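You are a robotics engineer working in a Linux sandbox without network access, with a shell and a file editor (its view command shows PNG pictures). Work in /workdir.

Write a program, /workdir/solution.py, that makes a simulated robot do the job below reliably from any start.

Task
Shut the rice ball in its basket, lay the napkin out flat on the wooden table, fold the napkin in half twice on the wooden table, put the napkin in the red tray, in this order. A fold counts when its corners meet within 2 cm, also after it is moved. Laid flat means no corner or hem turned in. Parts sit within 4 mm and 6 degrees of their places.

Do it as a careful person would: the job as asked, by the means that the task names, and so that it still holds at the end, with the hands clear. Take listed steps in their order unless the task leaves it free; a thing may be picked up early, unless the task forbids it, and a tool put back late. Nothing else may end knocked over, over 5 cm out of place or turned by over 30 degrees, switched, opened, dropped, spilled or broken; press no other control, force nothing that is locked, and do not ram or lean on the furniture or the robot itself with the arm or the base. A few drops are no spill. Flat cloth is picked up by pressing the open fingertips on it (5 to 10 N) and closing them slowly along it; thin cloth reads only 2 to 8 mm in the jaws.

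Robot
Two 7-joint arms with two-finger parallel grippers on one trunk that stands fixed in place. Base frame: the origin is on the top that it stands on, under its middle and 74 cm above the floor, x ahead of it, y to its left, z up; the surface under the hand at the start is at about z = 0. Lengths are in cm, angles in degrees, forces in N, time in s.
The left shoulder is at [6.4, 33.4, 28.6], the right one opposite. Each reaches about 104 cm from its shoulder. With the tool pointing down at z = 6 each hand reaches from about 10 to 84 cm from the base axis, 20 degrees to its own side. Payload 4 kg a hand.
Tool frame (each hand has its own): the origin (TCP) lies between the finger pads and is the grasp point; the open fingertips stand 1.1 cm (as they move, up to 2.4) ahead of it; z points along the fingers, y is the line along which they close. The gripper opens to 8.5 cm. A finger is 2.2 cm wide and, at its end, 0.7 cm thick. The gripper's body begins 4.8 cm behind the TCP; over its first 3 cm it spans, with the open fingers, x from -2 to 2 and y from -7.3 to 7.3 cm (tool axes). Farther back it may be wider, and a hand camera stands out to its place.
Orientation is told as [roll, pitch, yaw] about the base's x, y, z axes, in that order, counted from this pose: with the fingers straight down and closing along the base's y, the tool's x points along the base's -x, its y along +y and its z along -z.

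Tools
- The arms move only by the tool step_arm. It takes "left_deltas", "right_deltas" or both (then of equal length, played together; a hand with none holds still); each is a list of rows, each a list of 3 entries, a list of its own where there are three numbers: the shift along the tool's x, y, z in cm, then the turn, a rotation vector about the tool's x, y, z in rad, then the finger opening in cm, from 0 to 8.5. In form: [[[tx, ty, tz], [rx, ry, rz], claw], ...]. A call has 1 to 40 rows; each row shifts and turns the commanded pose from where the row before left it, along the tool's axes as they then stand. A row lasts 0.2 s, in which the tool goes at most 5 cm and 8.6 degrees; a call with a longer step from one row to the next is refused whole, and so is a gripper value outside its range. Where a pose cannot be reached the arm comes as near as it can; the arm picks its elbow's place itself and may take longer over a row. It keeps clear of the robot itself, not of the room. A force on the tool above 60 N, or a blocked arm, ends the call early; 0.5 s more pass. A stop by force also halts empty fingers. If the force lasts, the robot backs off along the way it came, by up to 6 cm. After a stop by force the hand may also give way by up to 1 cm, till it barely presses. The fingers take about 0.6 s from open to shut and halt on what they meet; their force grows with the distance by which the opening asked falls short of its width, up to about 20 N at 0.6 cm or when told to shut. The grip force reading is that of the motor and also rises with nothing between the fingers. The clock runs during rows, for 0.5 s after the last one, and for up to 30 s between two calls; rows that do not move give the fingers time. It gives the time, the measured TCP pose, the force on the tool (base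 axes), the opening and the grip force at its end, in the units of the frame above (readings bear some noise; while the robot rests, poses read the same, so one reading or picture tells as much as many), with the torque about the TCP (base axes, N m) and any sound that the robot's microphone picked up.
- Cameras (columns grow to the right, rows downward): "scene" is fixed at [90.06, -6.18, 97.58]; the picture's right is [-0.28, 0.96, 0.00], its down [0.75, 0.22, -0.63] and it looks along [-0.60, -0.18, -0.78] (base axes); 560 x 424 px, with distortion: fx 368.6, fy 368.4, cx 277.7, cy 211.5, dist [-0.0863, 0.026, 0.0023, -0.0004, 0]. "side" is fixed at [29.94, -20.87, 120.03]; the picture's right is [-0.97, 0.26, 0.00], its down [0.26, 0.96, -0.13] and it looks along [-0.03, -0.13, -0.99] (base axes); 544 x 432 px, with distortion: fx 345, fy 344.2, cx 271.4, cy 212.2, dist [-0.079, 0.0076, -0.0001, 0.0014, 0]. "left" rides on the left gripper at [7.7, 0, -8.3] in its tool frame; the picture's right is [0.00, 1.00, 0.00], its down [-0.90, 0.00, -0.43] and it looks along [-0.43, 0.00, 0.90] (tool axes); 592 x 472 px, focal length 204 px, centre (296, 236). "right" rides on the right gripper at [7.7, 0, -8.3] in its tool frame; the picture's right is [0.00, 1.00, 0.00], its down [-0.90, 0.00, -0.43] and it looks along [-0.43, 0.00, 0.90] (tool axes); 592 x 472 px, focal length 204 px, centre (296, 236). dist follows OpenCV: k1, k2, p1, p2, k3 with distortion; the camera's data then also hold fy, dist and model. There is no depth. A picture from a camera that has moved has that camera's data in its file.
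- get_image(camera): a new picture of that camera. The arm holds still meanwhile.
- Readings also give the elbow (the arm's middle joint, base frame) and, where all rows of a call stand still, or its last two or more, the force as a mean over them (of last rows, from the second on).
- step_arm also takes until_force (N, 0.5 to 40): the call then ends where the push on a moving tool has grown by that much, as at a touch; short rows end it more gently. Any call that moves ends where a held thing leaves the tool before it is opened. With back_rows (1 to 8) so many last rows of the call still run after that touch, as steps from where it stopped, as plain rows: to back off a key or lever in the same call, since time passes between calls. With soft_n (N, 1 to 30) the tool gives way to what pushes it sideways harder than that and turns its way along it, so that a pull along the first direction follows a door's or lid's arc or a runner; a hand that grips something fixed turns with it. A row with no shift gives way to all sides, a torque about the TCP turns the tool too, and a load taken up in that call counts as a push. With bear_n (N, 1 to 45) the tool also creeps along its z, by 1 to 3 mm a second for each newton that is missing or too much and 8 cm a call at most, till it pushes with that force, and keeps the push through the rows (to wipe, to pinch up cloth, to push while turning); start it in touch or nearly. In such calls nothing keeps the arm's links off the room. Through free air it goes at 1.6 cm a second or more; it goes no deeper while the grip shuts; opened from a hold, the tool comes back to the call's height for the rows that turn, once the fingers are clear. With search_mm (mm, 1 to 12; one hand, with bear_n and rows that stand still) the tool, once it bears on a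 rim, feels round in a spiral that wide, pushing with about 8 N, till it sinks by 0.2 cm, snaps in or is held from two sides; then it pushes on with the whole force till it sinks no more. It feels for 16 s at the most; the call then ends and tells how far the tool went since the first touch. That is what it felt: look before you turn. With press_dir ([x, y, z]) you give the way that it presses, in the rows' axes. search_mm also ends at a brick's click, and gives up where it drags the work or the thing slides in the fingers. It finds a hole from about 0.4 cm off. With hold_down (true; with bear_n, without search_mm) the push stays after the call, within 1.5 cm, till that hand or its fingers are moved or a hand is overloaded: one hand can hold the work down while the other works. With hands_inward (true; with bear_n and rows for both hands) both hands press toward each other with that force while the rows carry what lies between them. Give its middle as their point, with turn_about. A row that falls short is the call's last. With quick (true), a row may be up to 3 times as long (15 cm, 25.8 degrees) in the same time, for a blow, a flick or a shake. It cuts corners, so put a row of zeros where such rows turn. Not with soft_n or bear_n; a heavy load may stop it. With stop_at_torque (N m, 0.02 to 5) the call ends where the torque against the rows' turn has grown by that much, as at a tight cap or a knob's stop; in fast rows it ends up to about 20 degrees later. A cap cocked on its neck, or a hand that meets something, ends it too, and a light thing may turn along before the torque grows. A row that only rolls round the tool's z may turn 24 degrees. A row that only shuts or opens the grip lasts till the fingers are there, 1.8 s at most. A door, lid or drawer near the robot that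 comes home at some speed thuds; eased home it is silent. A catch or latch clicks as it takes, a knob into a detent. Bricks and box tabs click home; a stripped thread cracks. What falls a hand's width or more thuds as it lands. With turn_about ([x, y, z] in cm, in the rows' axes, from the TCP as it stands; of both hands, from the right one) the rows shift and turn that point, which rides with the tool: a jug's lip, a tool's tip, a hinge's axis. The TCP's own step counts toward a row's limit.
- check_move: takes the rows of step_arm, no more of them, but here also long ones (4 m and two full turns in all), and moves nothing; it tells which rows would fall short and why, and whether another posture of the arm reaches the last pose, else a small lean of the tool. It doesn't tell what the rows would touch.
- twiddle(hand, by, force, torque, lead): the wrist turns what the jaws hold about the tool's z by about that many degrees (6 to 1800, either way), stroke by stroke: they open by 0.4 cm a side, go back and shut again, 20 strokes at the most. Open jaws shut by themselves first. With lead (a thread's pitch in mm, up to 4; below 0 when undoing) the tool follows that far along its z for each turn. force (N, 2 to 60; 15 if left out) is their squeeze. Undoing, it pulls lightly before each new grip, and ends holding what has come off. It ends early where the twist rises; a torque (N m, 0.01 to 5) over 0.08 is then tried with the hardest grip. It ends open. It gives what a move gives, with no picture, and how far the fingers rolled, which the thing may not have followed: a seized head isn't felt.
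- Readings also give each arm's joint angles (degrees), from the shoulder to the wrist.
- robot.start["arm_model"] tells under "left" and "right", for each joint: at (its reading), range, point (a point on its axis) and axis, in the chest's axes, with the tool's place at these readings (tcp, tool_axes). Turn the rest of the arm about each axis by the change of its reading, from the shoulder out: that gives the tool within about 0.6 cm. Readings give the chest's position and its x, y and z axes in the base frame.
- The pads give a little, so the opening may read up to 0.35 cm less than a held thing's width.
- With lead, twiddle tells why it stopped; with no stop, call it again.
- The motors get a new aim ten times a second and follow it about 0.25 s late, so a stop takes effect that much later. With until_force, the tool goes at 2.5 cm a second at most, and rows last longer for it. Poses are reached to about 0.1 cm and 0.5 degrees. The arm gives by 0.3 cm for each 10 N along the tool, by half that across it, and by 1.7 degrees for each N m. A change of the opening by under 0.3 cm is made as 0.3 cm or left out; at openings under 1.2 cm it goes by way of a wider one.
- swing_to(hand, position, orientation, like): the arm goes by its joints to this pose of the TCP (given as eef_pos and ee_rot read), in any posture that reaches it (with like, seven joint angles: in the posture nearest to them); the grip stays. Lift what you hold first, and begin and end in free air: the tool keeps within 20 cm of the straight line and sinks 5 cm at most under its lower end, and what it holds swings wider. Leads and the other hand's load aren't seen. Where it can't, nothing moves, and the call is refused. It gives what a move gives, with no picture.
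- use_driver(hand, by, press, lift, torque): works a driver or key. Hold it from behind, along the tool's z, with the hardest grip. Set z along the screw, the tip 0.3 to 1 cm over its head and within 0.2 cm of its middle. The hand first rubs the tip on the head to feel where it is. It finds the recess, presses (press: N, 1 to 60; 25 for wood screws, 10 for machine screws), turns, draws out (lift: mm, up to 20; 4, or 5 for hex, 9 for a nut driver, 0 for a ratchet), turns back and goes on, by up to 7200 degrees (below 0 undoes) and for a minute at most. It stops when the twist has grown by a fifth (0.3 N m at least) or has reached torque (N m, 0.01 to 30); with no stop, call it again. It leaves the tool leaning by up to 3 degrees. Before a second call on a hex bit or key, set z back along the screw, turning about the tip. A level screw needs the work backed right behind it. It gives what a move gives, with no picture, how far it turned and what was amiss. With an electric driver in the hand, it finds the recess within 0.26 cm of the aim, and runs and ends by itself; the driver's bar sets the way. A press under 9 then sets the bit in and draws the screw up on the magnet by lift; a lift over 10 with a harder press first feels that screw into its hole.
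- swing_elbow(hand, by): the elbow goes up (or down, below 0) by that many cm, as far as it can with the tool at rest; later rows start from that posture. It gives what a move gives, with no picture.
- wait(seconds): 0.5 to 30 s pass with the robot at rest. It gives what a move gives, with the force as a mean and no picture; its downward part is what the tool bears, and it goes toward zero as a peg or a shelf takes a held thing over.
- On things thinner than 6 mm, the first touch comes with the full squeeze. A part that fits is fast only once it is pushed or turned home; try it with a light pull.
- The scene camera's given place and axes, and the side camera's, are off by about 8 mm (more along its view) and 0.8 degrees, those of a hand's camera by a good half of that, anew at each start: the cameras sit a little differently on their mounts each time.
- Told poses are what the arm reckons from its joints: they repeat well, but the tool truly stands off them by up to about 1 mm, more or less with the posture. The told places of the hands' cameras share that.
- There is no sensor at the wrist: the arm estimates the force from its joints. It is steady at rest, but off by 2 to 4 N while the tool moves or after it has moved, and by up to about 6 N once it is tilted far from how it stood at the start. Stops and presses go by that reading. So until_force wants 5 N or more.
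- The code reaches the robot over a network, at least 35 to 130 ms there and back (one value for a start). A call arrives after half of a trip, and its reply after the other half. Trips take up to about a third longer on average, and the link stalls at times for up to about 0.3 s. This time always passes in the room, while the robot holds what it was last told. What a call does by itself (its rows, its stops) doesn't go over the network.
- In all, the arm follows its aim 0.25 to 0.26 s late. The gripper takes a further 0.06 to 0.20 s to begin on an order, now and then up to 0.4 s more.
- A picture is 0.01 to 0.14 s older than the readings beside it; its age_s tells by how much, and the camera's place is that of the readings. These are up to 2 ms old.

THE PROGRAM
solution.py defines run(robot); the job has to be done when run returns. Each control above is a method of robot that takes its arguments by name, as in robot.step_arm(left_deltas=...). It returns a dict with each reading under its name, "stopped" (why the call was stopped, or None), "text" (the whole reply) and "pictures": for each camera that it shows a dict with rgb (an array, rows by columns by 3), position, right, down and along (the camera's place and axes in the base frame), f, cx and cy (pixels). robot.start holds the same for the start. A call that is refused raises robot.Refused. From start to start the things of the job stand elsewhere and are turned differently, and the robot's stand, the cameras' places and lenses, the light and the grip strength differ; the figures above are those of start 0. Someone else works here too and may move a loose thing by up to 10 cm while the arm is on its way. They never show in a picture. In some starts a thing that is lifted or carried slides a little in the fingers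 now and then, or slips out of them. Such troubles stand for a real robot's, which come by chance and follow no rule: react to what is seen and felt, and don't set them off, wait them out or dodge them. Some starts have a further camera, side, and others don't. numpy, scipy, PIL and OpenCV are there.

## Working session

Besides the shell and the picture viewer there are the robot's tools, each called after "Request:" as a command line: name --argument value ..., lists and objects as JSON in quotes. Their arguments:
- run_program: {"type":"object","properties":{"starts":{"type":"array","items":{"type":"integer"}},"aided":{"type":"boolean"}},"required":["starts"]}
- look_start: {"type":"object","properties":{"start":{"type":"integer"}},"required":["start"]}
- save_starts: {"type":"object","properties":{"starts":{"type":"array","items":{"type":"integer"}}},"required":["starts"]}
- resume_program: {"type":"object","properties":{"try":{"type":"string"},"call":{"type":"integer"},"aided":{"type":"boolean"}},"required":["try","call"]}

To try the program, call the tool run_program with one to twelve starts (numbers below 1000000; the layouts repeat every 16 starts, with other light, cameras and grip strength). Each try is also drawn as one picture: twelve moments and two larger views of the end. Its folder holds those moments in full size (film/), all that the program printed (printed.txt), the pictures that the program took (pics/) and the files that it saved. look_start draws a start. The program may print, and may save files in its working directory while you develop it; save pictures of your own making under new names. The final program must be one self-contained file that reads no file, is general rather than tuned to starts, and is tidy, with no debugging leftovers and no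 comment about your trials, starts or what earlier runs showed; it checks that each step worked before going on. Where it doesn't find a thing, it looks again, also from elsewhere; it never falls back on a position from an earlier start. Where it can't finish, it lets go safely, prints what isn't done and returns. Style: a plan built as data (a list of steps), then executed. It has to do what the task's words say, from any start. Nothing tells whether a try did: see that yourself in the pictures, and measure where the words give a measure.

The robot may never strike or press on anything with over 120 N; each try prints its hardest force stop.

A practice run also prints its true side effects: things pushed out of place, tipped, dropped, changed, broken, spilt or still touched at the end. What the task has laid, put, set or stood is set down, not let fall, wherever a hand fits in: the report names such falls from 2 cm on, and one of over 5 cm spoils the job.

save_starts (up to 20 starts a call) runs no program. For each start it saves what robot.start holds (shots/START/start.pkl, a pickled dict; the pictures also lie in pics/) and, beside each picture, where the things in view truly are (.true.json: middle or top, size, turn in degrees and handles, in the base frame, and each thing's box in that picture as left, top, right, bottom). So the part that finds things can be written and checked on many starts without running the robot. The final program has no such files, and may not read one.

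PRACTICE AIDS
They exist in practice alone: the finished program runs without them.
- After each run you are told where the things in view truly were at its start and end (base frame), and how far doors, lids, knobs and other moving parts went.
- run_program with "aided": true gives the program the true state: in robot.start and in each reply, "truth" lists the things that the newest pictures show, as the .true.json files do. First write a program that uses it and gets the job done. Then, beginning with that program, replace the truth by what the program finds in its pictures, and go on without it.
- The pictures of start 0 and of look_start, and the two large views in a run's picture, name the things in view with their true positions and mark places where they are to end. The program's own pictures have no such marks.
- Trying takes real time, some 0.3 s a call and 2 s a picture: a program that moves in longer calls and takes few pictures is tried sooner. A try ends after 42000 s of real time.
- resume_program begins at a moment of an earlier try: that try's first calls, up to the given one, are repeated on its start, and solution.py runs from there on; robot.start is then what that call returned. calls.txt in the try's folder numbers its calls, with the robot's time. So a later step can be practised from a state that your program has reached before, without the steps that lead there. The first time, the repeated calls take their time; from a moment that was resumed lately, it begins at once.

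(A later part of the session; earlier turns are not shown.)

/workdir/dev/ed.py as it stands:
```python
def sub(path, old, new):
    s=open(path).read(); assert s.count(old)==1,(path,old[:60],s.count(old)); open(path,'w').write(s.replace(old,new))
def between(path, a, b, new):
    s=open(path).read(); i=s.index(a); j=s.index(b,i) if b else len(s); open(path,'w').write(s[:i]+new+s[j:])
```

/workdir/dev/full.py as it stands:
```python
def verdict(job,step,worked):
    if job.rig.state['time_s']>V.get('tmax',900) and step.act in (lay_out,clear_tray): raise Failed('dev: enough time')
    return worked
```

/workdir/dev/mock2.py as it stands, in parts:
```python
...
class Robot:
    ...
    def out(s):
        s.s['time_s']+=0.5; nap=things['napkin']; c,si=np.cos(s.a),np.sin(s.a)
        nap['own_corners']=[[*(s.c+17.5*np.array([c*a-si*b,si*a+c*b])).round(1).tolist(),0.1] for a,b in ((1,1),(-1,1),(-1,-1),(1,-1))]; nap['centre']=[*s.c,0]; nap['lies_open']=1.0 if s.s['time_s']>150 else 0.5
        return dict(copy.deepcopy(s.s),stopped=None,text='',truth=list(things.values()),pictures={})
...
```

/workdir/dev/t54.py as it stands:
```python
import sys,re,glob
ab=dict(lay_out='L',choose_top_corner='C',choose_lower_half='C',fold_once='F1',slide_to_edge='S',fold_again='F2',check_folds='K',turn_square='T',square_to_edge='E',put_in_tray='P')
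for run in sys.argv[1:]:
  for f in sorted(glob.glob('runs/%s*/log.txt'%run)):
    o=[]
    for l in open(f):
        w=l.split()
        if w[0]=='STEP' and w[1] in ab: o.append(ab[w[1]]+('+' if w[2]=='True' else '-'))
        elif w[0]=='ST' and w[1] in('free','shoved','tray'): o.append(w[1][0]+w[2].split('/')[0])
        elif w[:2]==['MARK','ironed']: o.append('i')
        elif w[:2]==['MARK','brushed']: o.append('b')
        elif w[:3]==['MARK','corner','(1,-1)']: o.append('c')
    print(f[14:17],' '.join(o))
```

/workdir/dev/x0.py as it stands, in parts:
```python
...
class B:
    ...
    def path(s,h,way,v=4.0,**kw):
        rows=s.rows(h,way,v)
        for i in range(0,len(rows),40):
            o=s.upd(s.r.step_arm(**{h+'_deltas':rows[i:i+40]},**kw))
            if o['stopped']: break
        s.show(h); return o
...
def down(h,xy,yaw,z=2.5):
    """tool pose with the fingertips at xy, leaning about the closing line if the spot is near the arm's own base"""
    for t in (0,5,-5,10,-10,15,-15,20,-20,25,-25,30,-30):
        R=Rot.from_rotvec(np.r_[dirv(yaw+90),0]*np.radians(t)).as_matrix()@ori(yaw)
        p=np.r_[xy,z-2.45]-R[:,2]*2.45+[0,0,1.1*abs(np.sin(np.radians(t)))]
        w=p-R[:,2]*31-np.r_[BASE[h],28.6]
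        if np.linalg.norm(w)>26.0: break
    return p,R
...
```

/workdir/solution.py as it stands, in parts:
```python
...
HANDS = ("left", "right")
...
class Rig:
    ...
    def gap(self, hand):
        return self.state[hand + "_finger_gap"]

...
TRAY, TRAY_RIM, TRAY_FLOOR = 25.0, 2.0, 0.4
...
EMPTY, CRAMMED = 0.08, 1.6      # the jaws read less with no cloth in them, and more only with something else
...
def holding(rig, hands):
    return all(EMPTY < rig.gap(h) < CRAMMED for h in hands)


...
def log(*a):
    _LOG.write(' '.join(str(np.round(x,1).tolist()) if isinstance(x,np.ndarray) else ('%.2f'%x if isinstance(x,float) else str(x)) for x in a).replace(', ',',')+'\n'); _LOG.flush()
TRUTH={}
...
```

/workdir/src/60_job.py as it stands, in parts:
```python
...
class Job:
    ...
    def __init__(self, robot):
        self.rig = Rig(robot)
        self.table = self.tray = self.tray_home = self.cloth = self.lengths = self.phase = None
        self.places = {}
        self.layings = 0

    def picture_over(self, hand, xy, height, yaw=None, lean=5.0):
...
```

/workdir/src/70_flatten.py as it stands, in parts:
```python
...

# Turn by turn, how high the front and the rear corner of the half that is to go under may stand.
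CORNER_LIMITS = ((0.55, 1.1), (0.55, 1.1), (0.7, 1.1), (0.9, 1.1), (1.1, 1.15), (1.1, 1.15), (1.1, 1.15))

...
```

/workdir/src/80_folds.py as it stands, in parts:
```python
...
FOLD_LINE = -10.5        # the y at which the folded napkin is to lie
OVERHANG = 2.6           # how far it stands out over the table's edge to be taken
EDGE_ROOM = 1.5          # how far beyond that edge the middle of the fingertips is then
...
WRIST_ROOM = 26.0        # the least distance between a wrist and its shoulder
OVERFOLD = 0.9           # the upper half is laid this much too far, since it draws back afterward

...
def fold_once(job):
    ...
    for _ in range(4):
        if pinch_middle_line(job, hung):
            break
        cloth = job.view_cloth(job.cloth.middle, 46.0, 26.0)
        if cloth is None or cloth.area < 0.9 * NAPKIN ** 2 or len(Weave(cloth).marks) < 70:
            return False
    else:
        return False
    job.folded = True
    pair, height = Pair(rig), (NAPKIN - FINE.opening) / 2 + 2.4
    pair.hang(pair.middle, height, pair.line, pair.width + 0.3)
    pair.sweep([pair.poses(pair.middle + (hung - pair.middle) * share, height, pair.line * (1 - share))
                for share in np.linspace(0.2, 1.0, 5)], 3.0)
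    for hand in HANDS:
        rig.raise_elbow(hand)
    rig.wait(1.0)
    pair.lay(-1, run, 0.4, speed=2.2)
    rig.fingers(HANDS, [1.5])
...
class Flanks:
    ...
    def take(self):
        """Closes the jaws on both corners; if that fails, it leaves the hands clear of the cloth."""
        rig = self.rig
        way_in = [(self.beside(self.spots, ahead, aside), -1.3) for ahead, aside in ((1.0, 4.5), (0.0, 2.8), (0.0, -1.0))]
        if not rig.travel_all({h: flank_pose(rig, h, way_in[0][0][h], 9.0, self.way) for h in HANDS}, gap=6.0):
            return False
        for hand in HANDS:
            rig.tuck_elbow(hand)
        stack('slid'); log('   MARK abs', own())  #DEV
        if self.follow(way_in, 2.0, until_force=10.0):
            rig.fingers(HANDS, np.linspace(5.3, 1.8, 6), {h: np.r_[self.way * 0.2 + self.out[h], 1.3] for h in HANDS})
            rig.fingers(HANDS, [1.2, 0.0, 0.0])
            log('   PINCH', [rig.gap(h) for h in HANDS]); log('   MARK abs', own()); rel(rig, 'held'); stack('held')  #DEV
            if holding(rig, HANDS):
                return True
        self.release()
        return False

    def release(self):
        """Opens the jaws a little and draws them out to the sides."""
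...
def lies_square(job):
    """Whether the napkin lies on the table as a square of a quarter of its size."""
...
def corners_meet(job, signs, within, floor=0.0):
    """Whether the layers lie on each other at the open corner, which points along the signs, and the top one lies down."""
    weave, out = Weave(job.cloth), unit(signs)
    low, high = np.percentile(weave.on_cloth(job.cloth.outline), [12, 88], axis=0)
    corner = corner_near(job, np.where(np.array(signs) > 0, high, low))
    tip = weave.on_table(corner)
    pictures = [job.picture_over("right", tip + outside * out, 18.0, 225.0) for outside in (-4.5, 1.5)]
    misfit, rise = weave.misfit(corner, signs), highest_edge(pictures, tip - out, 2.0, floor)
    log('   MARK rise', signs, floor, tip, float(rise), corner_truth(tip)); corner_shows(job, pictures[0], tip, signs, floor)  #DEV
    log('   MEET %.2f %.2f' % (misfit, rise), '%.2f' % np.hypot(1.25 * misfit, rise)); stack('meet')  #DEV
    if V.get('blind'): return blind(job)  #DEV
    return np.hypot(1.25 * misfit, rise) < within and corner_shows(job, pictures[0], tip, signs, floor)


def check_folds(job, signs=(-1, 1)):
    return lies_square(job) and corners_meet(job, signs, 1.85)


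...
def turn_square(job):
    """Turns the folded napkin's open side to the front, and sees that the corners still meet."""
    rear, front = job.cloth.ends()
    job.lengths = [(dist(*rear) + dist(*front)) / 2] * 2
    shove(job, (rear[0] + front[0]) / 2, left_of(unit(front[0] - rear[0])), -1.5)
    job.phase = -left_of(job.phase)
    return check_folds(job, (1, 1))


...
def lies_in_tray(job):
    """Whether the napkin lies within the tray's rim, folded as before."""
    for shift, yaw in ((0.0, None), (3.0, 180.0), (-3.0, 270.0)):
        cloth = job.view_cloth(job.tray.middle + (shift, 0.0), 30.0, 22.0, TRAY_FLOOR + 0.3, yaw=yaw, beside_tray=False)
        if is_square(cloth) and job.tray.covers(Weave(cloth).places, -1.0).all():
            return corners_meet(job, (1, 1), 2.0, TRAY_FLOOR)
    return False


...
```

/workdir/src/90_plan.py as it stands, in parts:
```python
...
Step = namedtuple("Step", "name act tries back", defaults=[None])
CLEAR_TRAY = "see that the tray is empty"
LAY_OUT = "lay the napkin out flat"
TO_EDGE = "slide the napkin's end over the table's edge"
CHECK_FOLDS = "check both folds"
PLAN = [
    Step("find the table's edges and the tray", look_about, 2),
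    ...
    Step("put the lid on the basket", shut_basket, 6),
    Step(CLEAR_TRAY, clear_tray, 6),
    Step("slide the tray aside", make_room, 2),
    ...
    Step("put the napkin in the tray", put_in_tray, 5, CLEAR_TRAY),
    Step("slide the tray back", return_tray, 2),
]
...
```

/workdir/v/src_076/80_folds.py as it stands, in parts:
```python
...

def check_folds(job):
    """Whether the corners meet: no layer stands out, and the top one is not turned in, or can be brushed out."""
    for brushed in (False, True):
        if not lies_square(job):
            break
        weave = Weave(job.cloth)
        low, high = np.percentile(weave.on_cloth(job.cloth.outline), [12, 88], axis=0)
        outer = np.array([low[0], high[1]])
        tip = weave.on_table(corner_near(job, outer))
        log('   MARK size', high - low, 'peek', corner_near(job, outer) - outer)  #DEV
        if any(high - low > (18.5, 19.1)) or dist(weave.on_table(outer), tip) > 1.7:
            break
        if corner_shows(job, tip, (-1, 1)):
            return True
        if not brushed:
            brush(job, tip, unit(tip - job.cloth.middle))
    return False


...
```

```bash
cd /workdir && cp -r src v/src_089 && python3 - <<'E'
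import sys; sys.path.insert(0,'dev')
from ed import *
sub('src/70_flatten.py',"CORNER_LIMITS = ((0.55, 1.1), (0.55, 1.1), (0.7, 1.1), (0.9, 1.1), (1.1, 1.15), (1.1, 1.15), (1.1, 1.15))",
 "CORNER_LIMITS = ((0.25, 0.7), (0.25, 0.7), (0.4, 0.7), (0.55, 0.75), (0.75, 0.8), (0.75, 0.8), (0.75, 0.8))")
sub('src/70_flatten.py',"how high the front and the rear corner of the half that is to go under may stand.","how high the front and the rear corner of the half that is to go under may seem to stand.")
sub('src/80_folds.py',"    job.folded = True\n","    job.foldings += 1\n")
sub('src/60_job.py',"        self.layings = 0\n","        self.layings = self.foldings = 0\n")
sub('src/80_folds.py',"OVERHANG = 2.6 ","OVERHANG = 2.4 ")
sub('src/80_folds.py',"OVERFOLD = 0.9 ","LAYERS = 0.14            # the jaws read more than this when they hold more than one layer by its faces\nOVERFOLD = 0.9 ")
sub('src/80_folds.py',"            if holding(rig, HANDS):\n                return True\n        self.release()","            if all(LAYERS < rig.gap(h) < CRAMMED for h in HANDS):\n                return True\n        self.release()")
sub('src/80_folds.py','''    """Whether the layers lie on each other at the open corner, which points along the signs, and the top one lies down."""
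''','''    """Whether the layers lie on each other at the open corner, which points along the signs, and the top one lies down.

    The margin that is kept for errors of measurement shrinks as the attempts run out.
    """
    within += 0.05 * max(0, job.foldings - 4)
''')
sub('src/80_folds.py','''def check_folds(job, signs=(-1, 1)):
    return lies_square(job) and corners_meet(job, signs, 1.85)''','''def check_folds(job):
    return lies_square(job) and corners_meet(job, (-1, 1), 1.8)''')
sub('src/80_folds.py',"    return check_folds(job, (1, 1))","    return lies_square(job) and corners_meet(job, (1, 1), 1.6)")
sub('src/80_folds.py',"corners_meet(job, (1, 1), 2.0, TRAY_FLOOR)","corners_meet(job, (1, 1), 1.68, TRAY_FLOOR)")
between('src/90_plan.py','    Step(CLEAR_TRAY, clear_tray, 6),','    Step("slide the tray back"','''    Step(CLEAR_TRAY, clear_tray, 10),
    Step("slide the tray aside", make_room, 3),
    Step(LAY_OUT, lay_out, 60),
    Step("see that the corners that will go under lie flat", choose_lower_half, 20, LAY_OUT),
    Step("fold the napkin in half", fold_once, 10, LAY_OUT),
    Step(TO_EDGE, slide_to_edge, 8, LAY_OUT),
    Step("fold the napkin in half again", fold_again, 8, TO_EDGE),
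    Step("check both folds", check_folds, 12, LAY_OUT),
    Step("turn the napkin's open side to the front", turn_square, 8, LAY_OUT),
    Step("slide that side over the table's edge", square_to_edge, 6, LAY_OUT),
    Step("bring the tray", bring_tray, 3),
    Step("put the napkin in the tray", put_in_tray, 7, CLEAR_TRAY),
''')
sub('src/90_plan.py','CHECK_FOLDS = "check both folds"\n','')
E
cat > dev/final.sh <<'E'
#!/bin/bash
cd /workdir; cat src/*.py | grep -v '#DEV$' > solution.py; python3 -m py_compile solution.py && python3 -m pyflakes solution.py; grep -n "DEV\|log(\|TRUTH" solution.py; wc -l solution.py; awk 'length>130' solution.py | wc -l
E
chmod +x dev/final.sh; dev/final.sh; dev/bv.sh dev/full.py "tmax=1300"; for n in 0 3 11; do python3 dev/mock2.py $n 2>&1 | tail -3; done
```

```text
444:        self.warmth = np.log(smooth[..., 0] / smooth[..., 2])
445:        self.redness = np.log(smooth[..., 0] / smooth[..., 1])
475:        slopes = np.array([np.gradient(layer, self.step) for layer in (np.log(self.light), self.warmth)])
584:    colours = np.log(sample(picture["rgb"].astype(np.float32), project(picture, points)) + 20.0)
610:    shade = view.redness - 0.5 * np.log(view.light)
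829:        shade = np.log(view.at(view.light, strips)).mean(0)
875:        first, second = (np.tensordot(way, np.gradient(np.dstack([np.log(view.light), view.warmth]), view.step, axis=(0, 1)), 1)
2082 solution.py
3
choose True
TURN
done
choose True
TURN
done
choose True
TURN
done
python3.13: No module named pyflakes
```

```bash
cd /workdir && sed -i 's/check_folds, 12, LAY_OUT/check_folds, 12, CLEAR_TRAY/; s/turn_square, 8, LAY_OUT/turn_square, 8, CLEAR_TRAY/; s/square_to_edge, 6, LAY_OUT/square_to_edge, 6, CLEAR_TRAY/' src/90_plan.py && dev/bv.sh dev/full.py "tmax=1300" && python3 dev/mock2.py 5 2>&1 | tail -2
```

```text
TURN
done
```

Request:
run_program --starts '[272,273,274,275,276,277,278,279,280,281,282,283]' --aided true

```text
start 272: the program ran to its end; ended at 1357 s after 664 calls; force stops 0; side effects: none; picture: runs/090_start272/film.png
truly, at the start (base frame, cm): rice basket middle [42.8, -52.2, 4.0], turned 108.0 degrees; sticky rice ball middle [53.8, -67.6, 2.8], turned 100.0 degrees; woven lid middle [36.8, -77.9, 3.7], turned -43.0 degrees; napkin middle [16.2, -72.6, 1.8], its own corners [[19.8, -67.7, 0.1], [25.6, -76.9, 1.8], [16.2, -82.4, 0.1], [0.8, -65.4, 0.2]], 35% lying open; wooden table top [16.5, -22.5, 0.0], turned -90.0 degrees; rice tray top [35.7, 5.5, 0.4], turned 95.0 degrees; red tray middle [35.7, 5.5, 1.0], turned 95.0 degrees; rice board middle [45.1, -74.0, 0.5], turned 78.0 degrees
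truly, at the end (base frame, cm): rice basket middle [43.3, -51.8, 4.0], turned 108.0 degrees; sticky rice ball middle [43.9, -51.2, 5.6], turned 97.0 degrees; woven lid middle [43.2, -51.8, 7.6], turned -43.0 degrees; napkin middle [47.2, -12.2, 1.7], its own corners [[42.8, -6.5, 0.5], [43.4, -6.6, 1.8], [50.6, -28.3, 0.2], [42.3, -19.8, 0.8]], 25% lying open; wooden table top [16.5, -22.5, 0.0], turned -90.0 degrees; rice tray top [35.6, 5.7, 0.4], turned 95.0 degrees; red tray middle [35.6, 5.7, 1.0], turned 95.0 degrees
Not done (dev: enough time): lay the napkin out flat; see that the corners that will go under lie flat; fold the napkin in half; slide the napkin's end over the table's edge; fold the napkin in half again; check both folds; turn the napkin's open side to the front; slide that side over the table's edge; bring the tray; put the napkin in the tray; slide the tray back.

start 273: the program ran to its end; ended at 568 s after 294 calls; force stops 0; side effects: none; picture: runs/090_start273/film.png
truly, at the start (base frame, cm): rice basket middle [45.5, -45.8, 4.0], turned -148.0 degrees; sticky rice ball middle [55.3, -66.9, 2.2], turned -6.0 degrees; woven lid middle [43.1, -77.4, 3.6], turned -57.0 degrees; napkin middle [18.8, -71.6, 1.8], its own corners [[21.5, -67.8, 0.1], [28.7, -72.0, 2.2], [21.7, -83.9, 0.1], [6.1, -66.1, 0.1]], 37% lying open; wooden table top [16.5, -17.5, 0.0], turned -90.0 degrees; rice tray top [38.3, 9.1, 0.4], turned 78.0 degrees; rice board middle [47.2, -65.7, 0.5], turned 82.0 degrees; red tray middle [38.3, 9.1, 1.0], turned 78.0 degrees
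truly, at the end (base frame, cm): rice basket middle [45.5, -45.8, 4.0], turned -147.0 degrees; sticky rice ball middle [45.1, -45.8, 5.6], turned -4.0 degrees; woven lid middle [45.6, -45.9, 7.6], turned -57.0 degrees; napkin middle [38.5, 10.5, 0.7], its own corners [[48.4, 17.2, 1.2], [48.1, 17.1, 0.5], [48.2, 17.7, 0.9], [48.3, 16.8, 0.9]], 26% lying open; wooden table top [16.5, -17.5, 0.0], turned -90.0 degrees; rice tray top [38.0, 9.6, 0.4], turned 78.0 degrees; red tray middle [38.0, 9.6, 1.0], turned 78.0 degrees; rice board middle [47.2, -65.7, 0.5], turned 82.0 degrees
Done.

start 274: the program ran to its end; ended at 529 s after 270 calls; force stops 0; side effects: none; picture: runs/090_start274/film.png
truly, at the start (base frame, cm): rice basket middle [43.6, -55.7, 4.0], turned 107.0 degrees; sticky rice ball middle [36.9, -66.2, 2.2], turned 1.0 degrees; woven lid middle [37.5, -85.1, 3.6], turned 150.0 degrees; napkin middle [15.5, -86.2, 1.7], its own corners [[20.6, -82.9, 0.1], [25.5, -90.4, 0.8], [16.0, -95.5, 0.1], [3.2, -81.4, 0.1]], 33% lying open; wooden table top [16.5, -27.5, 0.0], turned -90.0 degrees; rice tray top [37.8, -6.6, 0.4], turned 113.0 degrees; red tray middle [37.8, -6.6, 1.0], turned 113.0 degrees
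truly, at the end (base frame, cm): rice basket middle [43.7, -55.7, 4.0], turned 107.0 degrees; sticky rice ball middle [43.5, -55.8, 5.6], turned 7.0 degrees; woven lid middle [43.7, -55.7, 7.6], turned 146.0 degrees; napkin middle [37.9, -6.4, 0.7], its own corners [[42.2, 4.1, 0.6], [42.1, 4.9, 1.1], [42.4, 4.7, 1.0], [42.1, 4.6, 0.5]], 26% lying open; wooden table top [16.5, -27.5, 0.0], turned -90.0 degrees; rice tray top [37.5, -6.8, 0.4], turned 113.0 degrees; red tray middle [37.5, -6.8, 1.0], turned 113.0 degrees
Done.

start 275: the program ran to its end; ended at 566 s after 287 calls; force stops 0; side effects: none; picture: runs/090_start275/film.png
truly, at the start (base frame, cm): rice basket middle [45.6, -49.8, 4.0], turned -93.0 degrees; sticky rice ball middle [44.6, -64.0, 3.2], turned -109.0 degrees; woven lid middle [38.7, -77.8, 3.9], turned 124.0 degrees; napkin middle [20.2, -77.7, 1.7], its own corners [[24.9, -76.5, 0.1], [29.3, -81.7, 1.8], [21.9, -93.3, 0.1], [5.9, -72.1, 0.1]], 34% lying open; wooden table top [16.5, -22.5, 0.0], turned -90.0 degrees; rice tray top [35.6, 5.2, 0.4], turned 79.0 degrees; red tray middle [35.6, 5.2, 1.0], turned 79.0 degrees; rice board middle [41.5, -69.5, 0.5], turned 90.0 degrees
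truly, at the end (base frame, cm): rice basket middle [45.6, -49.8, 4.0], turned -93.0 degrees; sticky rice ball middle [45.7, -49.8, 5.6], turned -109.0 degrees; woven lid middle [45.6, -49.8, 7.6], turned 124.0 degrees; napkin middle [36.0, 5.2, 0.7], its own corners [[45.1, 12.2, 0.8], [45.5, 12.4, 0.7], [46.2, 11.7, 0.8], [46.0, 11.9, 0.5]], 26% lying open; wooden table top [16.5, -22.5, 0.0], turned -90.0 degrees; rice tray top [35.5, 5.2, 0.4], turned 79.0 degrees; red tray middle [35.5, 5.2, 1.0], turned 79.0 degrees; rice board middle [41.5, -69.5, 0.5], turned 90.0 degrees
Done.

start 276: the program ran to its end; ended at 1204 s after 588 calls; force stops 0; side effects: none; picture: runs/090_start276/film.png
truly, at the start (base frame, cm): rice basket middle [45.1, -48.1, 4.0], turned -150.0 degrees; sticky rice ball middle [50.7, -67.6, 3.2], turned 161.0 degrees; woven lid middle [36.2, -75.2, 3.6], turned -65.0 degrees; napkin middle [14.9, -74.9, 1.8], its own corners [[19.9, -73.4, 0.1], [23.1, -81.4, 1.1], [11.8, -81.0, 0.1], [7.8, -62.1, 0.1]], 28% lying open; wooden table top [16.5, -22.5, 0.0], turned -90.0 degrees; rice tray top [36.0, -0.3, 0.4], turned 78.0 degrees; red tray middle [36.0, -0.3, 1.0], turned 78.0 degrees; rice board middle [46.0, -71.7, 0.5], turned 74.0 degrees
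truly, at the end (base frame, cm): rice basket middle [45.3, -48.1, 4.0], turned -150.0 degrees; sticky rice ball middle [45.5, -48.2, 5.6], turned 159.0 degrees; woven lid middle [45.3, -48.2, 7.6], turned -65.0 degrees; napkin middle [36.6, 0.2, 0.7], its own corners [[46.1, 6.5, 0.5], [46.4, 6.9, 0.6], [46.3, 7.4, 0.5], [46.1, 7.6, 0.9]], 26% lying open; wooden table top [16.5, -22.5, 0.0], turned -90.0 degrees; rice tray top [35.8, 0.1, 0.4], turned 79.0 degrees; red tray middle [35.8, 0.1, 1.0], turned 79.0 degrees; rice board middle [46.0, -71.7, 0.5], turned 74.0 degrees
Done.

start 277: the program ran to its end; ended at 575 s after 294 calls; force stops 0; side effects: none; picture: runs/090_start277/film.png
truly, at the start (base frame, cm): rice basket middle [50.1, -52.0, 4.0], turned 79.0 degrees; sticky rice ball middle [44.7, -42.6, 2.2], turned 94.0 degrees; woven lid middle [44.7, -75.7, 4.0], turned -74.0 degrees; napkin middle [19.9, -77.2, 1.8], its own corners [[23.6, -72.8, 0.1], [30.3, -80.8, 1.0], [21.9, -85.2, 0.1], [5.3, -68.8, 0.1]], 34% lying open; wooden table top [16.5, -22.5, 0.0], turned -90.0 degrees; rice tray top [33.1, 2.4, 0.4], turned 67.0 degrees; red tray middle [33.1, 2.4, 1.0], turned 67.0 degrees; rice board middle [43.1, -69.9, 0.5], turned 85.0 degrees
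truly, at the end (base frame, cm): rice basket middle [43.3, -50.8, 4.0], turned 80.0 degrees; sticky rice ball middle [43.5, -50.6, 5.6], turned 96.0 degrees; woven lid middle [43.3, -50.9, 7.6], turned -74.0 degrees; napkin middle [33.6, 1.6, 0.7], its own corners [[44.6, 7.0, 0.5], [44.6, 6.9, 0.6], [44.4, 5.7, 0.5], [44.5, 5.8, 0.7]], 26% lying open; wooden table top [16.5, -22.5, 0.0], turned -90.0 degrees; rice tray top [32.9, 2.3, 0.4], turned 67.0 degrees; red tray middle [32.9, 2.3, 1.0], turned 67.0 degrees; rice board middle [43.1, -69.9, 0.5], turned 85.0 degrees
Done.

start 278: the program ran to its end; ended at 602 s after 294 calls; force stops 0; side effects: none; picture: runs/090_start278/film.png
truly, at the start (base frame, cm): rice basket middle [46.8, -57.5, 4.0], turned 9.0 degrees; sticky rice ball middle [45.7, -91.1, 2.7], turned 2.0 degrees; woven lid middle [34.7, -87.6, 3.5], turned 172.0 degrees; napkin middle [17.7, -86.9, 1.8], its own corners [[21.8, -85.5, 0.1], [27.7, -91.3, 1.3], [16.7, -94.3, 0.1], [7.3, -73.9, 0.1]], 34% lying open; wooden table top [16.5, -27.5, 0.0], turned -90.0 degrees; rice tray top [37.0, -2.8, 0.4], turned 107.0 degrees; red tray middle [37.0, -2.8, 1.0], turned 107.0 degrees
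truly, at the end (base frame, cm): rice basket middle [46.7, -57.3, 4.0], turned 11.0 degrees; sticky rice ball middle [45.8, -56.9, 5.6], turned 0.0 degrees; woven lid middle [46.6, -57.4, 7.6], turned 172.0 degrees; napkin middle [36.9, -2.3, 0.6], its own corners [[42.7, 8.4, 0.7], [42.6, 8.3, 0.8], [42.3, 8.3, 0.5], [42.3, 8.1, 0.6]], 26% lying open; wooden table top [16.5, -27.5, 0.0], turned -90.0 degrees; rice tray top [36.7, -2.9, 0.4], turned 107.0 degrees; red tray middle [36.7, -2.9, 1.0], turned 107.0 degrees
Done.

start 279: the program ran to its end; ended at 572 s after 284 calls; force stops 0; side effects: none; picture: runs/090_start279/film.png
truly, at the start (base frame, cm): rice basket middle [46.9, -50.3, 4.0], turned -159.0 degrees; sticky rice ball middle [43.5, -64.8, 3.2], turned -84.0 degrees; woven lid middle [37.5, -82.7, 3.6], turned 156.0 degrees; napkin middle [11.8, -75.6, 1.5], its own corners [[15.7, -74.7, 0.1], [19.6, -83.1, 0.9], [7.6, -87.1, 0.1], [5.1, -62.4, 0.1]], 31% lying open; wooden table top [16.5, -22.5, 0.0], turned -90.0 degrees; rice tray top [33.0, 5.8, 0.4], turned 71.0 degrees; red tray middle [33.0, 5.8, 1.0], turned 71.0 degrees; rice board middle [44.2, -73.2, 0.5], turned 76.0 degrees
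truly, at the end (base frame, cm): rice basket middle [47.0, -50.3, 4.0], turned -159.0 degrees; sticky rice ball middle [47.3, -50.0, 5.6], turned -85.0 degrees; woven lid middle [47.1, -50.4, 7.6], turned 155.0 degrees; napkin middle [33.5, 5.8, 0.6], its own corners [[44.1, 10.8, 0.6], [44.2, 11.7, 0.5], [44.1, 11.1, 0.9], [44.0, 10.9, 0.5]], 26% lying open; wooden table top [16.5, -22.5, 0.0], turned -90.0 degrees; rice tray top [33.0, 5.6, 0.4], turned 70.0 degrees; red tray middle [33.0, 5.6, 1.0], turned 70.0 degrees; rice board middle [44.2, -73.2, 0.5], turned 76.0 degrees
Done.

start 280: the program ran to its end; ended at 889 s after 445 calls; force stops 0; side effects: none; picture: runs/090_start280/film.png
truly, at the start (base frame, cm): rice basket middle [43.1, -49.0, 4.0], turned 123.0 degrees; sticky rice ball middle [48.7, -63.7, 3.2], turned 20.0 degrees; woven lid middle [40.3, -83.8, 3.6], turned 51.0 degrees; napkin middle [21.2, -77.9, 1.6], its own corners [[25.7, -77.8, 0.1], [26.7, -87.9, 1.8], [17.1, -89.8, 0.1], [12.7, -62.8, 0.3]], 36% lying open; wooden table top [16.5, -22.5, 0.0], turned -90.0 degrees; rice tray top [35.8, 3.7, 0.4], turned 58.0 degrees; rice board middle [43.3, -70.4, 0.5], turned 82.0 degrees; red tray middle [35.8, 3.7, 1.0], turned 58.0 degrees
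truly, at the end (base frame, cm): rice basket middle [43.1, -49.0, 4.0], turned 123.0 degrees; sticky rice ball middle [43.3, -48.9, 5.6], turned 19.0 degrees; woven lid middle [43.2, -48.9, 7.6], turned 49.0 degrees; napkin middle [36.7, 2.9, 0.7], its own corners [[48.1, 5.8, 0.5], [48.6, 6.1, 0.5], [48.5, 5.4, 1.2], [47.4, 5.3, 0.5]], 26% lying open; wooden table top [16.5, -22.5, 0.0], turned -90.0 degrees; rice tray top [35.8, 3.7, 0.4], turned 58.0 degrees; red tray middle [35.8, 3.7, 1.0], turned 58.0 degrees; rice board middle [43.3, -70.3, 0.5], turned 82.0 degrees
Done.

start 281: the program ran to its end; ended at 901 s after 452 calls; force stops 0; side effects: none; picture: runs/090_start281/film.png
truly, at the start (base frame, cm): rice basket middle [47.6, -50.3, 4.0], turned 71.0 degrees; sticky rice ball middle [34.3, -62.6, 2.8], turned 140.0 degrees; woven lid middle [42.9, -81.6, 3.7], turned -61.0 degrees; napkin middle [22.9, -78.9, 1.9], its own corners [[25.2, -76.0, 0.1], [30.3, -81.4, 0.1], [21.2, -89.6, 0.1], [10.5, -69.2, 0.1]], 33% lying open; wooden table top [16.5, -22.5, 0.0], turned -90.0 degrees; rice tray top [39.4, 4.1, 0.4], turned 102.0 degrees; red tray middle [39.4, 4.1, 1.0], turned 102.0 degrees; rice board middle [41.2, -69.9, 0.5], turned 90.0 degrees
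truly, at the end (base frame, cm): rice basket middle [47.8, -50.3, 4.0], turned 71.0 degrees; sticky rice ball middle [48.7, -50.5, 5.6], turned 143.0 degrees; woven lid middle [47.7, -50.3, 7.6], turned -61.0 degrees; napkin middle [39.0, 4.1, 0.7], its own corners [[45.1, 14.4, 1.0], [45.1, 14.4, 0.9], [44.9, 14.4, 0.8], [45.0, 14.3, 1.1]], 26% lying open; wooden table top [16.5, -22.5, 0.0], turned -90.0 degrees; rice tray top [38.8, 3.9, 0.4], turned 101.0 degrees; red tray middle [38.8, 3.9, 1.0], turned 101.0 degrees; rice board middle [41.2, -69.9, 0.5], turned 90.0 degrees
Done.

start 282: the program ran to its end; ended at 568 s after 283 calls; force stops 0; side effects: none; picture: runs/090_start282/film.png
truly, at the start (base frame, cm): rice basket middle [46.6, -53.6, 4.0], turned -172.0 degrees; sticky rice ball middle [38.7, -68.2, 2.3], turned -171.0 degrees; woven lid middle [38.1, -87.2, 3.6], turned -131.0 degrees; napkin middle [19.5, -83.9, 1.7], its own corners [[22.6, -81.3, 0.1], [30.0, -86.2, 1.6], [20.4, -93.1, 0.1], [5.0, -76.0, 0.1]], 32% lying open; wooden table top [16.5, -27.5, 0.0], turned -90.0 degrees; rice tray top [39.9, -0.4, 0.4], turned 92.0 degrees; red tray middle [39.9, -0.4, 1.0], turned 92.0 degrees
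truly, at the end (base frame, cm): rice basket middle [46.6, -53.8, 4.0], turned -171.0 degrees; sticky rice ball middle [46.7, -53.9, 5.6], turned -169.0 degrees; woven lid middle [46.6, -53.9, 7.6], turned -132.0 degrees; napkin middle [40.2, 0.0, 0.7], its own corners [[48.2, 8.6, 0.5], [48.4, 8.4, 0.7], [48.9, 8.5, 0.5], [48.6, 8.2, 0.5]], 26% lying open; wooden table top [16.5, -27.5, 0.0], turned -90.0 degrees; rice tray top [39.7, -0.5, 0.4], turned 91.0 degrees; red tray middle [39.7, -0.5, 1.0], turned 91.0 degrees
Done.

start 283: the program ran to its end; ended at 687 s after 356 calls; force stops 0; side effects: none; picture: runs/090_start283/film.png
truly, at the start (base frame, cm): rice basket middle [43.1, -51.7, 4.0], turned 162.0 degrees; sticky rice ball middle [46.4, -71.5, 2.2], turned 29.0 degrees; woven lid middle [33.0, -87.1, 3.6], turned -70.0 degrees; napkin middle [10.0, -80.6, 1.8], its own corners [[14.1, -78.3, 0.1], [18.7, -86.1, 0.8], [10.5, -91.1, 0.1], [-2.4, -70.8, 0.1]], 28% lying open; wooden table top [11.5, -27.5, 0.0], turned -90.0 degrees; rice tray top [31.5, -5.9, 0.4], turned 81.0 degrees; red tray middle [31.5, -5.9, 1.0], turned 81.0 degrees; rice board middle [38.6, -76.8, 0.5], turned 96.0 degrees
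truly, at the end (base frame, cm): rice basket middle [43.3, -51.6, 4.0], turned 162.0 degrees; sticky rice ball middle [43.2, -51.6, 5.6], turned 28.0 degrees; woven lid middle [43.1, -51.7, 7.6], turned -72.0 degrees; napkin middle [32.1, -5.9, 0.7], its own corners [[40.8, 1.3, 0.6], [41.3, 2.5, 1.1], [41.3, 1.5, 1.0], [40.9, 1.6, 0.5]], 26% lying open; wooden table top [11.5, -27.5, 0.0], turned -90.0 degrees; rice tray top [31.3, -5.7, 0.4], turned 82.0 degrees; red tray middle [31.3, -5.7, 1.0], turned 82.0 degrees
Done.
```

```bash
cd /workdir && python3 dev/t54.py 090; for d in runs/090_*; do echo -n "${d: -3} "; grep -A1 "^   MEET" $d/log.txt | grep -v '^--' | awk '/MEET/{m=$2"/"$3"="$4} /ST meet/{printf "[%s true %s] ", m, $3}'; echo; done
```

```text
272 L+ C+ b F1- L- L- L- L- L- L+ C+ F1+ S+ f14.8 F2+ K- L- L- L-
273 L- L+ C+ F1+ S+ f1.1 F2+ K+ s1.1 T+ s1.2 E+ t1.0 P+
274 L+ C+ F1+ S+ f1.3 F2+ K+ s1.1 T+ s0.9 E+ t0.9 P+
275 L- L+ C+ F1+ S+ f1.5 F2+ K+ s1.3 T+ s1.3 E+ t1.1 P+
276 L- L+ C- L+ C+ F1+ S+ f1.6 F2+ K+ s1.4 T+ s2.3 E+ t1.3 P+
277 L+ C+ F1+ S+ f1.5 F2+ K+ s1.4 T+ s1.5 E+ t1.3 P+
278 L+ C+ F1+ S+ f0.9 F2+ K+ s0.9 T+ s1.0 E+ t0.4 P+
279 L+ C+ F1+ S+ f0.9 F2+ K+ s0.9 T+ s1.5 E+ t0.9 P+
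280 L- L- L- b L+ C+ F1+ S+ f1.9 F2+ K+ s1.6 T+ s2.4 E+ t1.5 P+
281 L- L+ C+ F1+ S+ f1.3 F2+ K- L+ C+ b F1+ S+ f0.7 F2+ K+ s0.7 T+ s0.6 E+ t0.3 P+
282 L- L+ C+ F1+ S+ f0.8 F2+ K+ s0.8 T+ s1.4 E+ t0.7 P+
283 L- L+ C+ F1+ S+ f1.4 F2+ K+ s1.5 T+ s1.4 s1.4 E+ t1.5 P+
272 
273 [0.29/0.80=0.88 true 1.1/1.0] [0.23/0.80=0.85 true 1.1/1.0] [0.07/0.70=0.71 true 1.0/0.9] 
274 [0.97/1.10=1.64 true 1.3/1.1] [0.65/0.80=1.14 true 1.1/0.8] [0.30/0.80=0.88 true 0.9/0.8] 
275 [1.08/0.70=1.52 true 1.5/1.5] [1.08/0.70=1.52 true 1.3/1.3] [0.97/0.50=1.31 true 1.1/1.1] 
276 [0.36/1.20=1.28 true 1.6/1.2] [0.29/0.90=0.97 true 1.4/1.1] [0.44/0.70=0.89 true 1.3/1.2] 
277 [0.23/0.80=0.85 true 1.5/1.5] [0.24/0.70=0.76 true 1.4/1.4] [0.24/0.80=0.86 true 1.3/1.3] 
278 [0.75/0.90=1.30 true 0.9/0.9] [0.72/0.70=1.14 true 0.9/0.9] [0.15/0.70=0.72 true 0.4/0.4] 
279 [0.40/0.70=0.86 true 0.9/0.9] [0.39/0.60=0.77 true 0.9/0.9] [0.21/0.50=0.56 true 0.9/0.9] 
280 [0.69/0.80=1.18 true 1.9/1.7] [0.88/1.00=1.48 true 1.6/1.6] [0.29/0.60=0.70 true 1.5/1.5] 
281 [0.80/3.10=3.26 true 1.3/1.1] [0.32/0.70=0.80 true 0.7/0.7] [0.29/0.70=0.79 true 0.7/0.7] [0.03/0.90=0.90 true 0.3/0.2] 
282 [0.39/0.80=0.94 true 0.8/0.8] [0.48/0.80=1.00 true 0.8/0.8] [0.32/0.50=0.64 true 0.7/0.7] 
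283 [0.68/1.00=1.32 true 1.4/1.4] [0.93/0.80=1.41 true 1.5/1.5] [0.76/0.60=1.12 true 1.5/1.4] 
```

```bash
cd /workdir && grep -E "^STEP|   ST |SIDES|MARK (shift|height|corner|edge)|PINCH \[[0-9.,]*\]$|GOAL|ERR" runs/090_start272/log.txt | cut -c1-170 | sed -n 5,90p
```

```text
STEP make_room True t=90 call 62
STEP lay_out True t=218 call 126
   MARK height (1,-1) 0.40 -0.98 [[-1.1,1.4,1.1]]
   MARK height (1,-1) 0.48 -0.97 [[0.1,0.2,0.6]]
   MARK height (1,-1) -0.05 -0.98 [[0.0,0.3,0.1]]
   MARK height (-1,-1) 0.21 -0.97 [[-0.1,-0.0,0.6]]
STEP choose_lower_half True t=347 call 189
   ERR [0.8,0.4]
   ST strip 34.9/34.9 (16.7 0.2|2.1) (17.9 -0.2|1.8) (-17.0 0.4|0.1) (-16.7 -0.3|1.2) o0.51 t2.1
   MARK edge 0.09
   SIDES [34.0,35.9] [17.3,17.6] fill 1.054
   MARK corner (1,1) hue 0.26 steep 0.10 [[-1.1,-0.3,2.1],[0.1,-0.7,1.8]]
   MARK corner (-1,1) hue 0.13 steep 0.13 [[0.3,-0.2,0.1],[0.6,-0.9,1.2]]
   MARK corner (-1,1) hue 0.09 steep 0.14 [[0.3,-0.1,0.1],[0.5,-0.8,1.2]]
STEP fold_once False t=423 call 229
STEP lay_out False t=501 call 267
STEP lay_out False t=553 call 294
STEP lay_out False t=588 call 311
STEP lay_out False t=636 call 329
STEP lay_out False t=712 call 367
STEP lay_out True t=774 call 392
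   MARK height (1,-1) 0.72 -0.98 [[-0.6,0.7,0.1]]
   MARK height (1,-1) 1.39 -0.98 [[-0.8,1.1,2.1]]
   MARK height (1,-1) 0.87 -0.99 [[-1.2,0.7,1.4]]
   MARK height (1,-1) 0.86 -0.98 [[-0.8,0.7,1.4]]
   MARK height (1,-1) 0.72 -0.98 [[-0.7,0.8,0.1]]
   MARK height (-1,-1) 0.60 -0.99 [[0.4,0.8,1.3]]
STEP choose_lower_half True t=1040 call 520
   ERR [0.9,0.9]
   ST strip 34.4/34.3 (17.2 0.0|2.9) (15.9 -1.1|0.8) (-17.0 0.1|0.1) (-15.8 0.0|2.1) o0.50 t2.9
   MARK edge 0.09
   SIDES [35.3,36.0] [17.1,17.7] fill 1.035
   MARK corner (1,1) hue 0.29 steep 0.12 [[-0.8,-0.7,2.9],[-2.2,-1.8,0.8]]
   MARK corner (-1,1) hue 0.01 steep 0.10 [[-0.0,-0.6,0.1],[1.2,-0.7,2.1]]
STEP fold_once True t=1094 call 548
   SIDES [35.3,36.0] [17.1,17.7] fill 1.035
   MARK shift 5.02 [53.8,-1.8] [54.0,-19.7]
   MARK edge 0.09
   SIDES [32.4,32.3] [17.3,18.0] fill 1.022
   MARK shift -0.14 [59.0,-1.4] [59.8,-19.4]
STEP slide_to_edge True t=1108 call 555
   ST slid 35.0/34.9 (18.0 0.9|2.1) (15.7 -0.5|1.0) (-16.9 0.0|0.1) (-15.7 0.0|2.1) o0.50 t2.1
   PINCH [0.17,0.2]
   ST held 34.7/34.7 (17.4 1.0|0.9) (15.6 -0.7|0.4) (-17.3 -0.1|0.1) (-15.6 0.0|2.1) o0.49 t2.1
   GOAL [0.9,2.5] [1.2,3.3]
   ST down 14.8/14.7 (0.2 -0.2|2.6) (10.2 -8.5|1.7) (-1.6 0.2|0.1) (-0.2 0.8|1.6) o0.25 t2.9
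   ST free 14.8/14.7 (0.0 0.1|1.0) (10.8 -8.8|1.5) (-1.0 -0.0|0.1) (0.0 0.7|1.2) o0.26 t2.2
STEP fold_again True t=1163 call 570
   SIDES [16.6,17.4] [17.8,17.8] fill 1.043
   SIDES [16.8,17.6] [17.8,17.7] fill 1.039
STEP check_folds False t=1168 call 574
STEP clear_tray True t=1172 call 577
STEP make_room True t=1174 call 579
STEP lay_out False t=1220 call 601
STEP lay_out False t=1268 call 621
STEP lay_out False t=1330 call 651
```

```bash
cd /workdir && python3 dev/t45.py 090_start272 | cut -c1-220 | head -30; for d in runs/090_*; do echo -n "${d: -3} "; grep "MARK height" $d/log.txt | sed -E 's/.*height \((-?1),-1\) ([-0-9.]+) [-0-9.]+ \[\[[-0-9.]+,[-0-9.]+,([-0-9.]+)\].*/\1:\2(\3)/' | tr '\n' ' '; echo; done
```

```text
== 090_start272
126 lay T Q P[0.24] A0.91 P[0.17] T42.0 laid0.55 D0.83 P[0.2] T33.0 laid0.94 a0.98/0.95[1.3,1.0,-0.1,0.8] 1.18 a1.00/0.97[0.5,0.9,-0.1,0.2] 0.10 a1.00/0.97[-0.2,0.2,0.6,0.9] 0.27
267 lay F Q P[1.16] A0.54 P[0.2] T41.7 laid0.35 D0.95 P[0.2] T30.6 laid0.76 a0.82/0.79
294 lay F H[8,1,2,6]comb P[0.2,0.0] P[0.2,0.17] T26.4 laid0.77 a0.82/0.79
311 lay F H[3,8,7,3]fwd P[0.27,0.2] T27.5 laid0.74 a0.78/0.76
329 lay F H[8,2,6,6]comb P[0.2,0.2] T32.7 laid0.71 a0.79/0.77
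367 lay F Q P[0.2] A0.37 P[0.27] T41.6 laid0.37 D0.83 P[0.17] T28.5 laid0.78 a0.85/0.83
392 lay T H[8,5,1,8]comb P[0.2,0.2] T31.4 laid0.91 a0.97/0.95[1.0,0.2,0.8,1.0] 1.47 a1.00/0.96[0.7,0.5,0.6,0.6] 0.47
601 lay F Q P[0.44] A0.46 a0.18/0.18
621 lay F Q P[0.27] A0.88 a0.24/0.24
651 lay F Q P[0.2] A0.56 P[0.2] T32.7 laid0.35 D- a0.39/0.38
272 1:0.40(1.1) 1:0.48(0.6) 1:-0.05(0.1) -1:0.21(0.6) 1:0.72(0.1) 1:1.39(2.1) 1:0.87(1.4) 1:0.86(1.4) 1:0.72(0.1) -1:0.60(1.3) 
273 1:-0.11(0.1) -1:-0.48(0.3) 
274 1:0.20(0.1) -1:-0.11(0.1) 
275 1:-0.27(0.1) -1:-0.11(0.1) 
276 1:-0.19(0.1) -1:0.78(1.2) 1:1.20(1.6) 1:-0.10(0.1) -1:1.21(1.6) 1:0.65(1.2) 1:-0.24(0.1) -1:0.82(1.2) 1:1.03(1.5) 1:-0.17(0.1) -1:1.05(1.4) 1:-0.19(0.1) -1:1.09(1.5) 1:0.59(1.1) 1:-0.14(0.1) -1:0.51(1.0) 
277 1:0.42(0.5) 1:-0.08(0.1) -1:0.39(0.4) 
278 1:0.74(1.1) 1:-0.08(0.1) -1:0.20(0.6) 
279 1:-0.17(0.1) -1:-0.15(0.2) 
280 1:1.32(1.9) 1:-0.14(0.1) -1:1.34(1.9) 1:0.67(1.4) 1:0.29(0.5) -1:0.66(1.3) 
281 1:-0.05(0.1) -1:0.39(0.8) 1:-0.18(0.1) -1:0.02(0.1) 
282 1:-0.14(0.1) -1:-0.07(0.1) 
283 1:-0.28(0.1) -1:0.91(1.3) 1:-0.27(0.1) -1:-0.26(0.1) 
```

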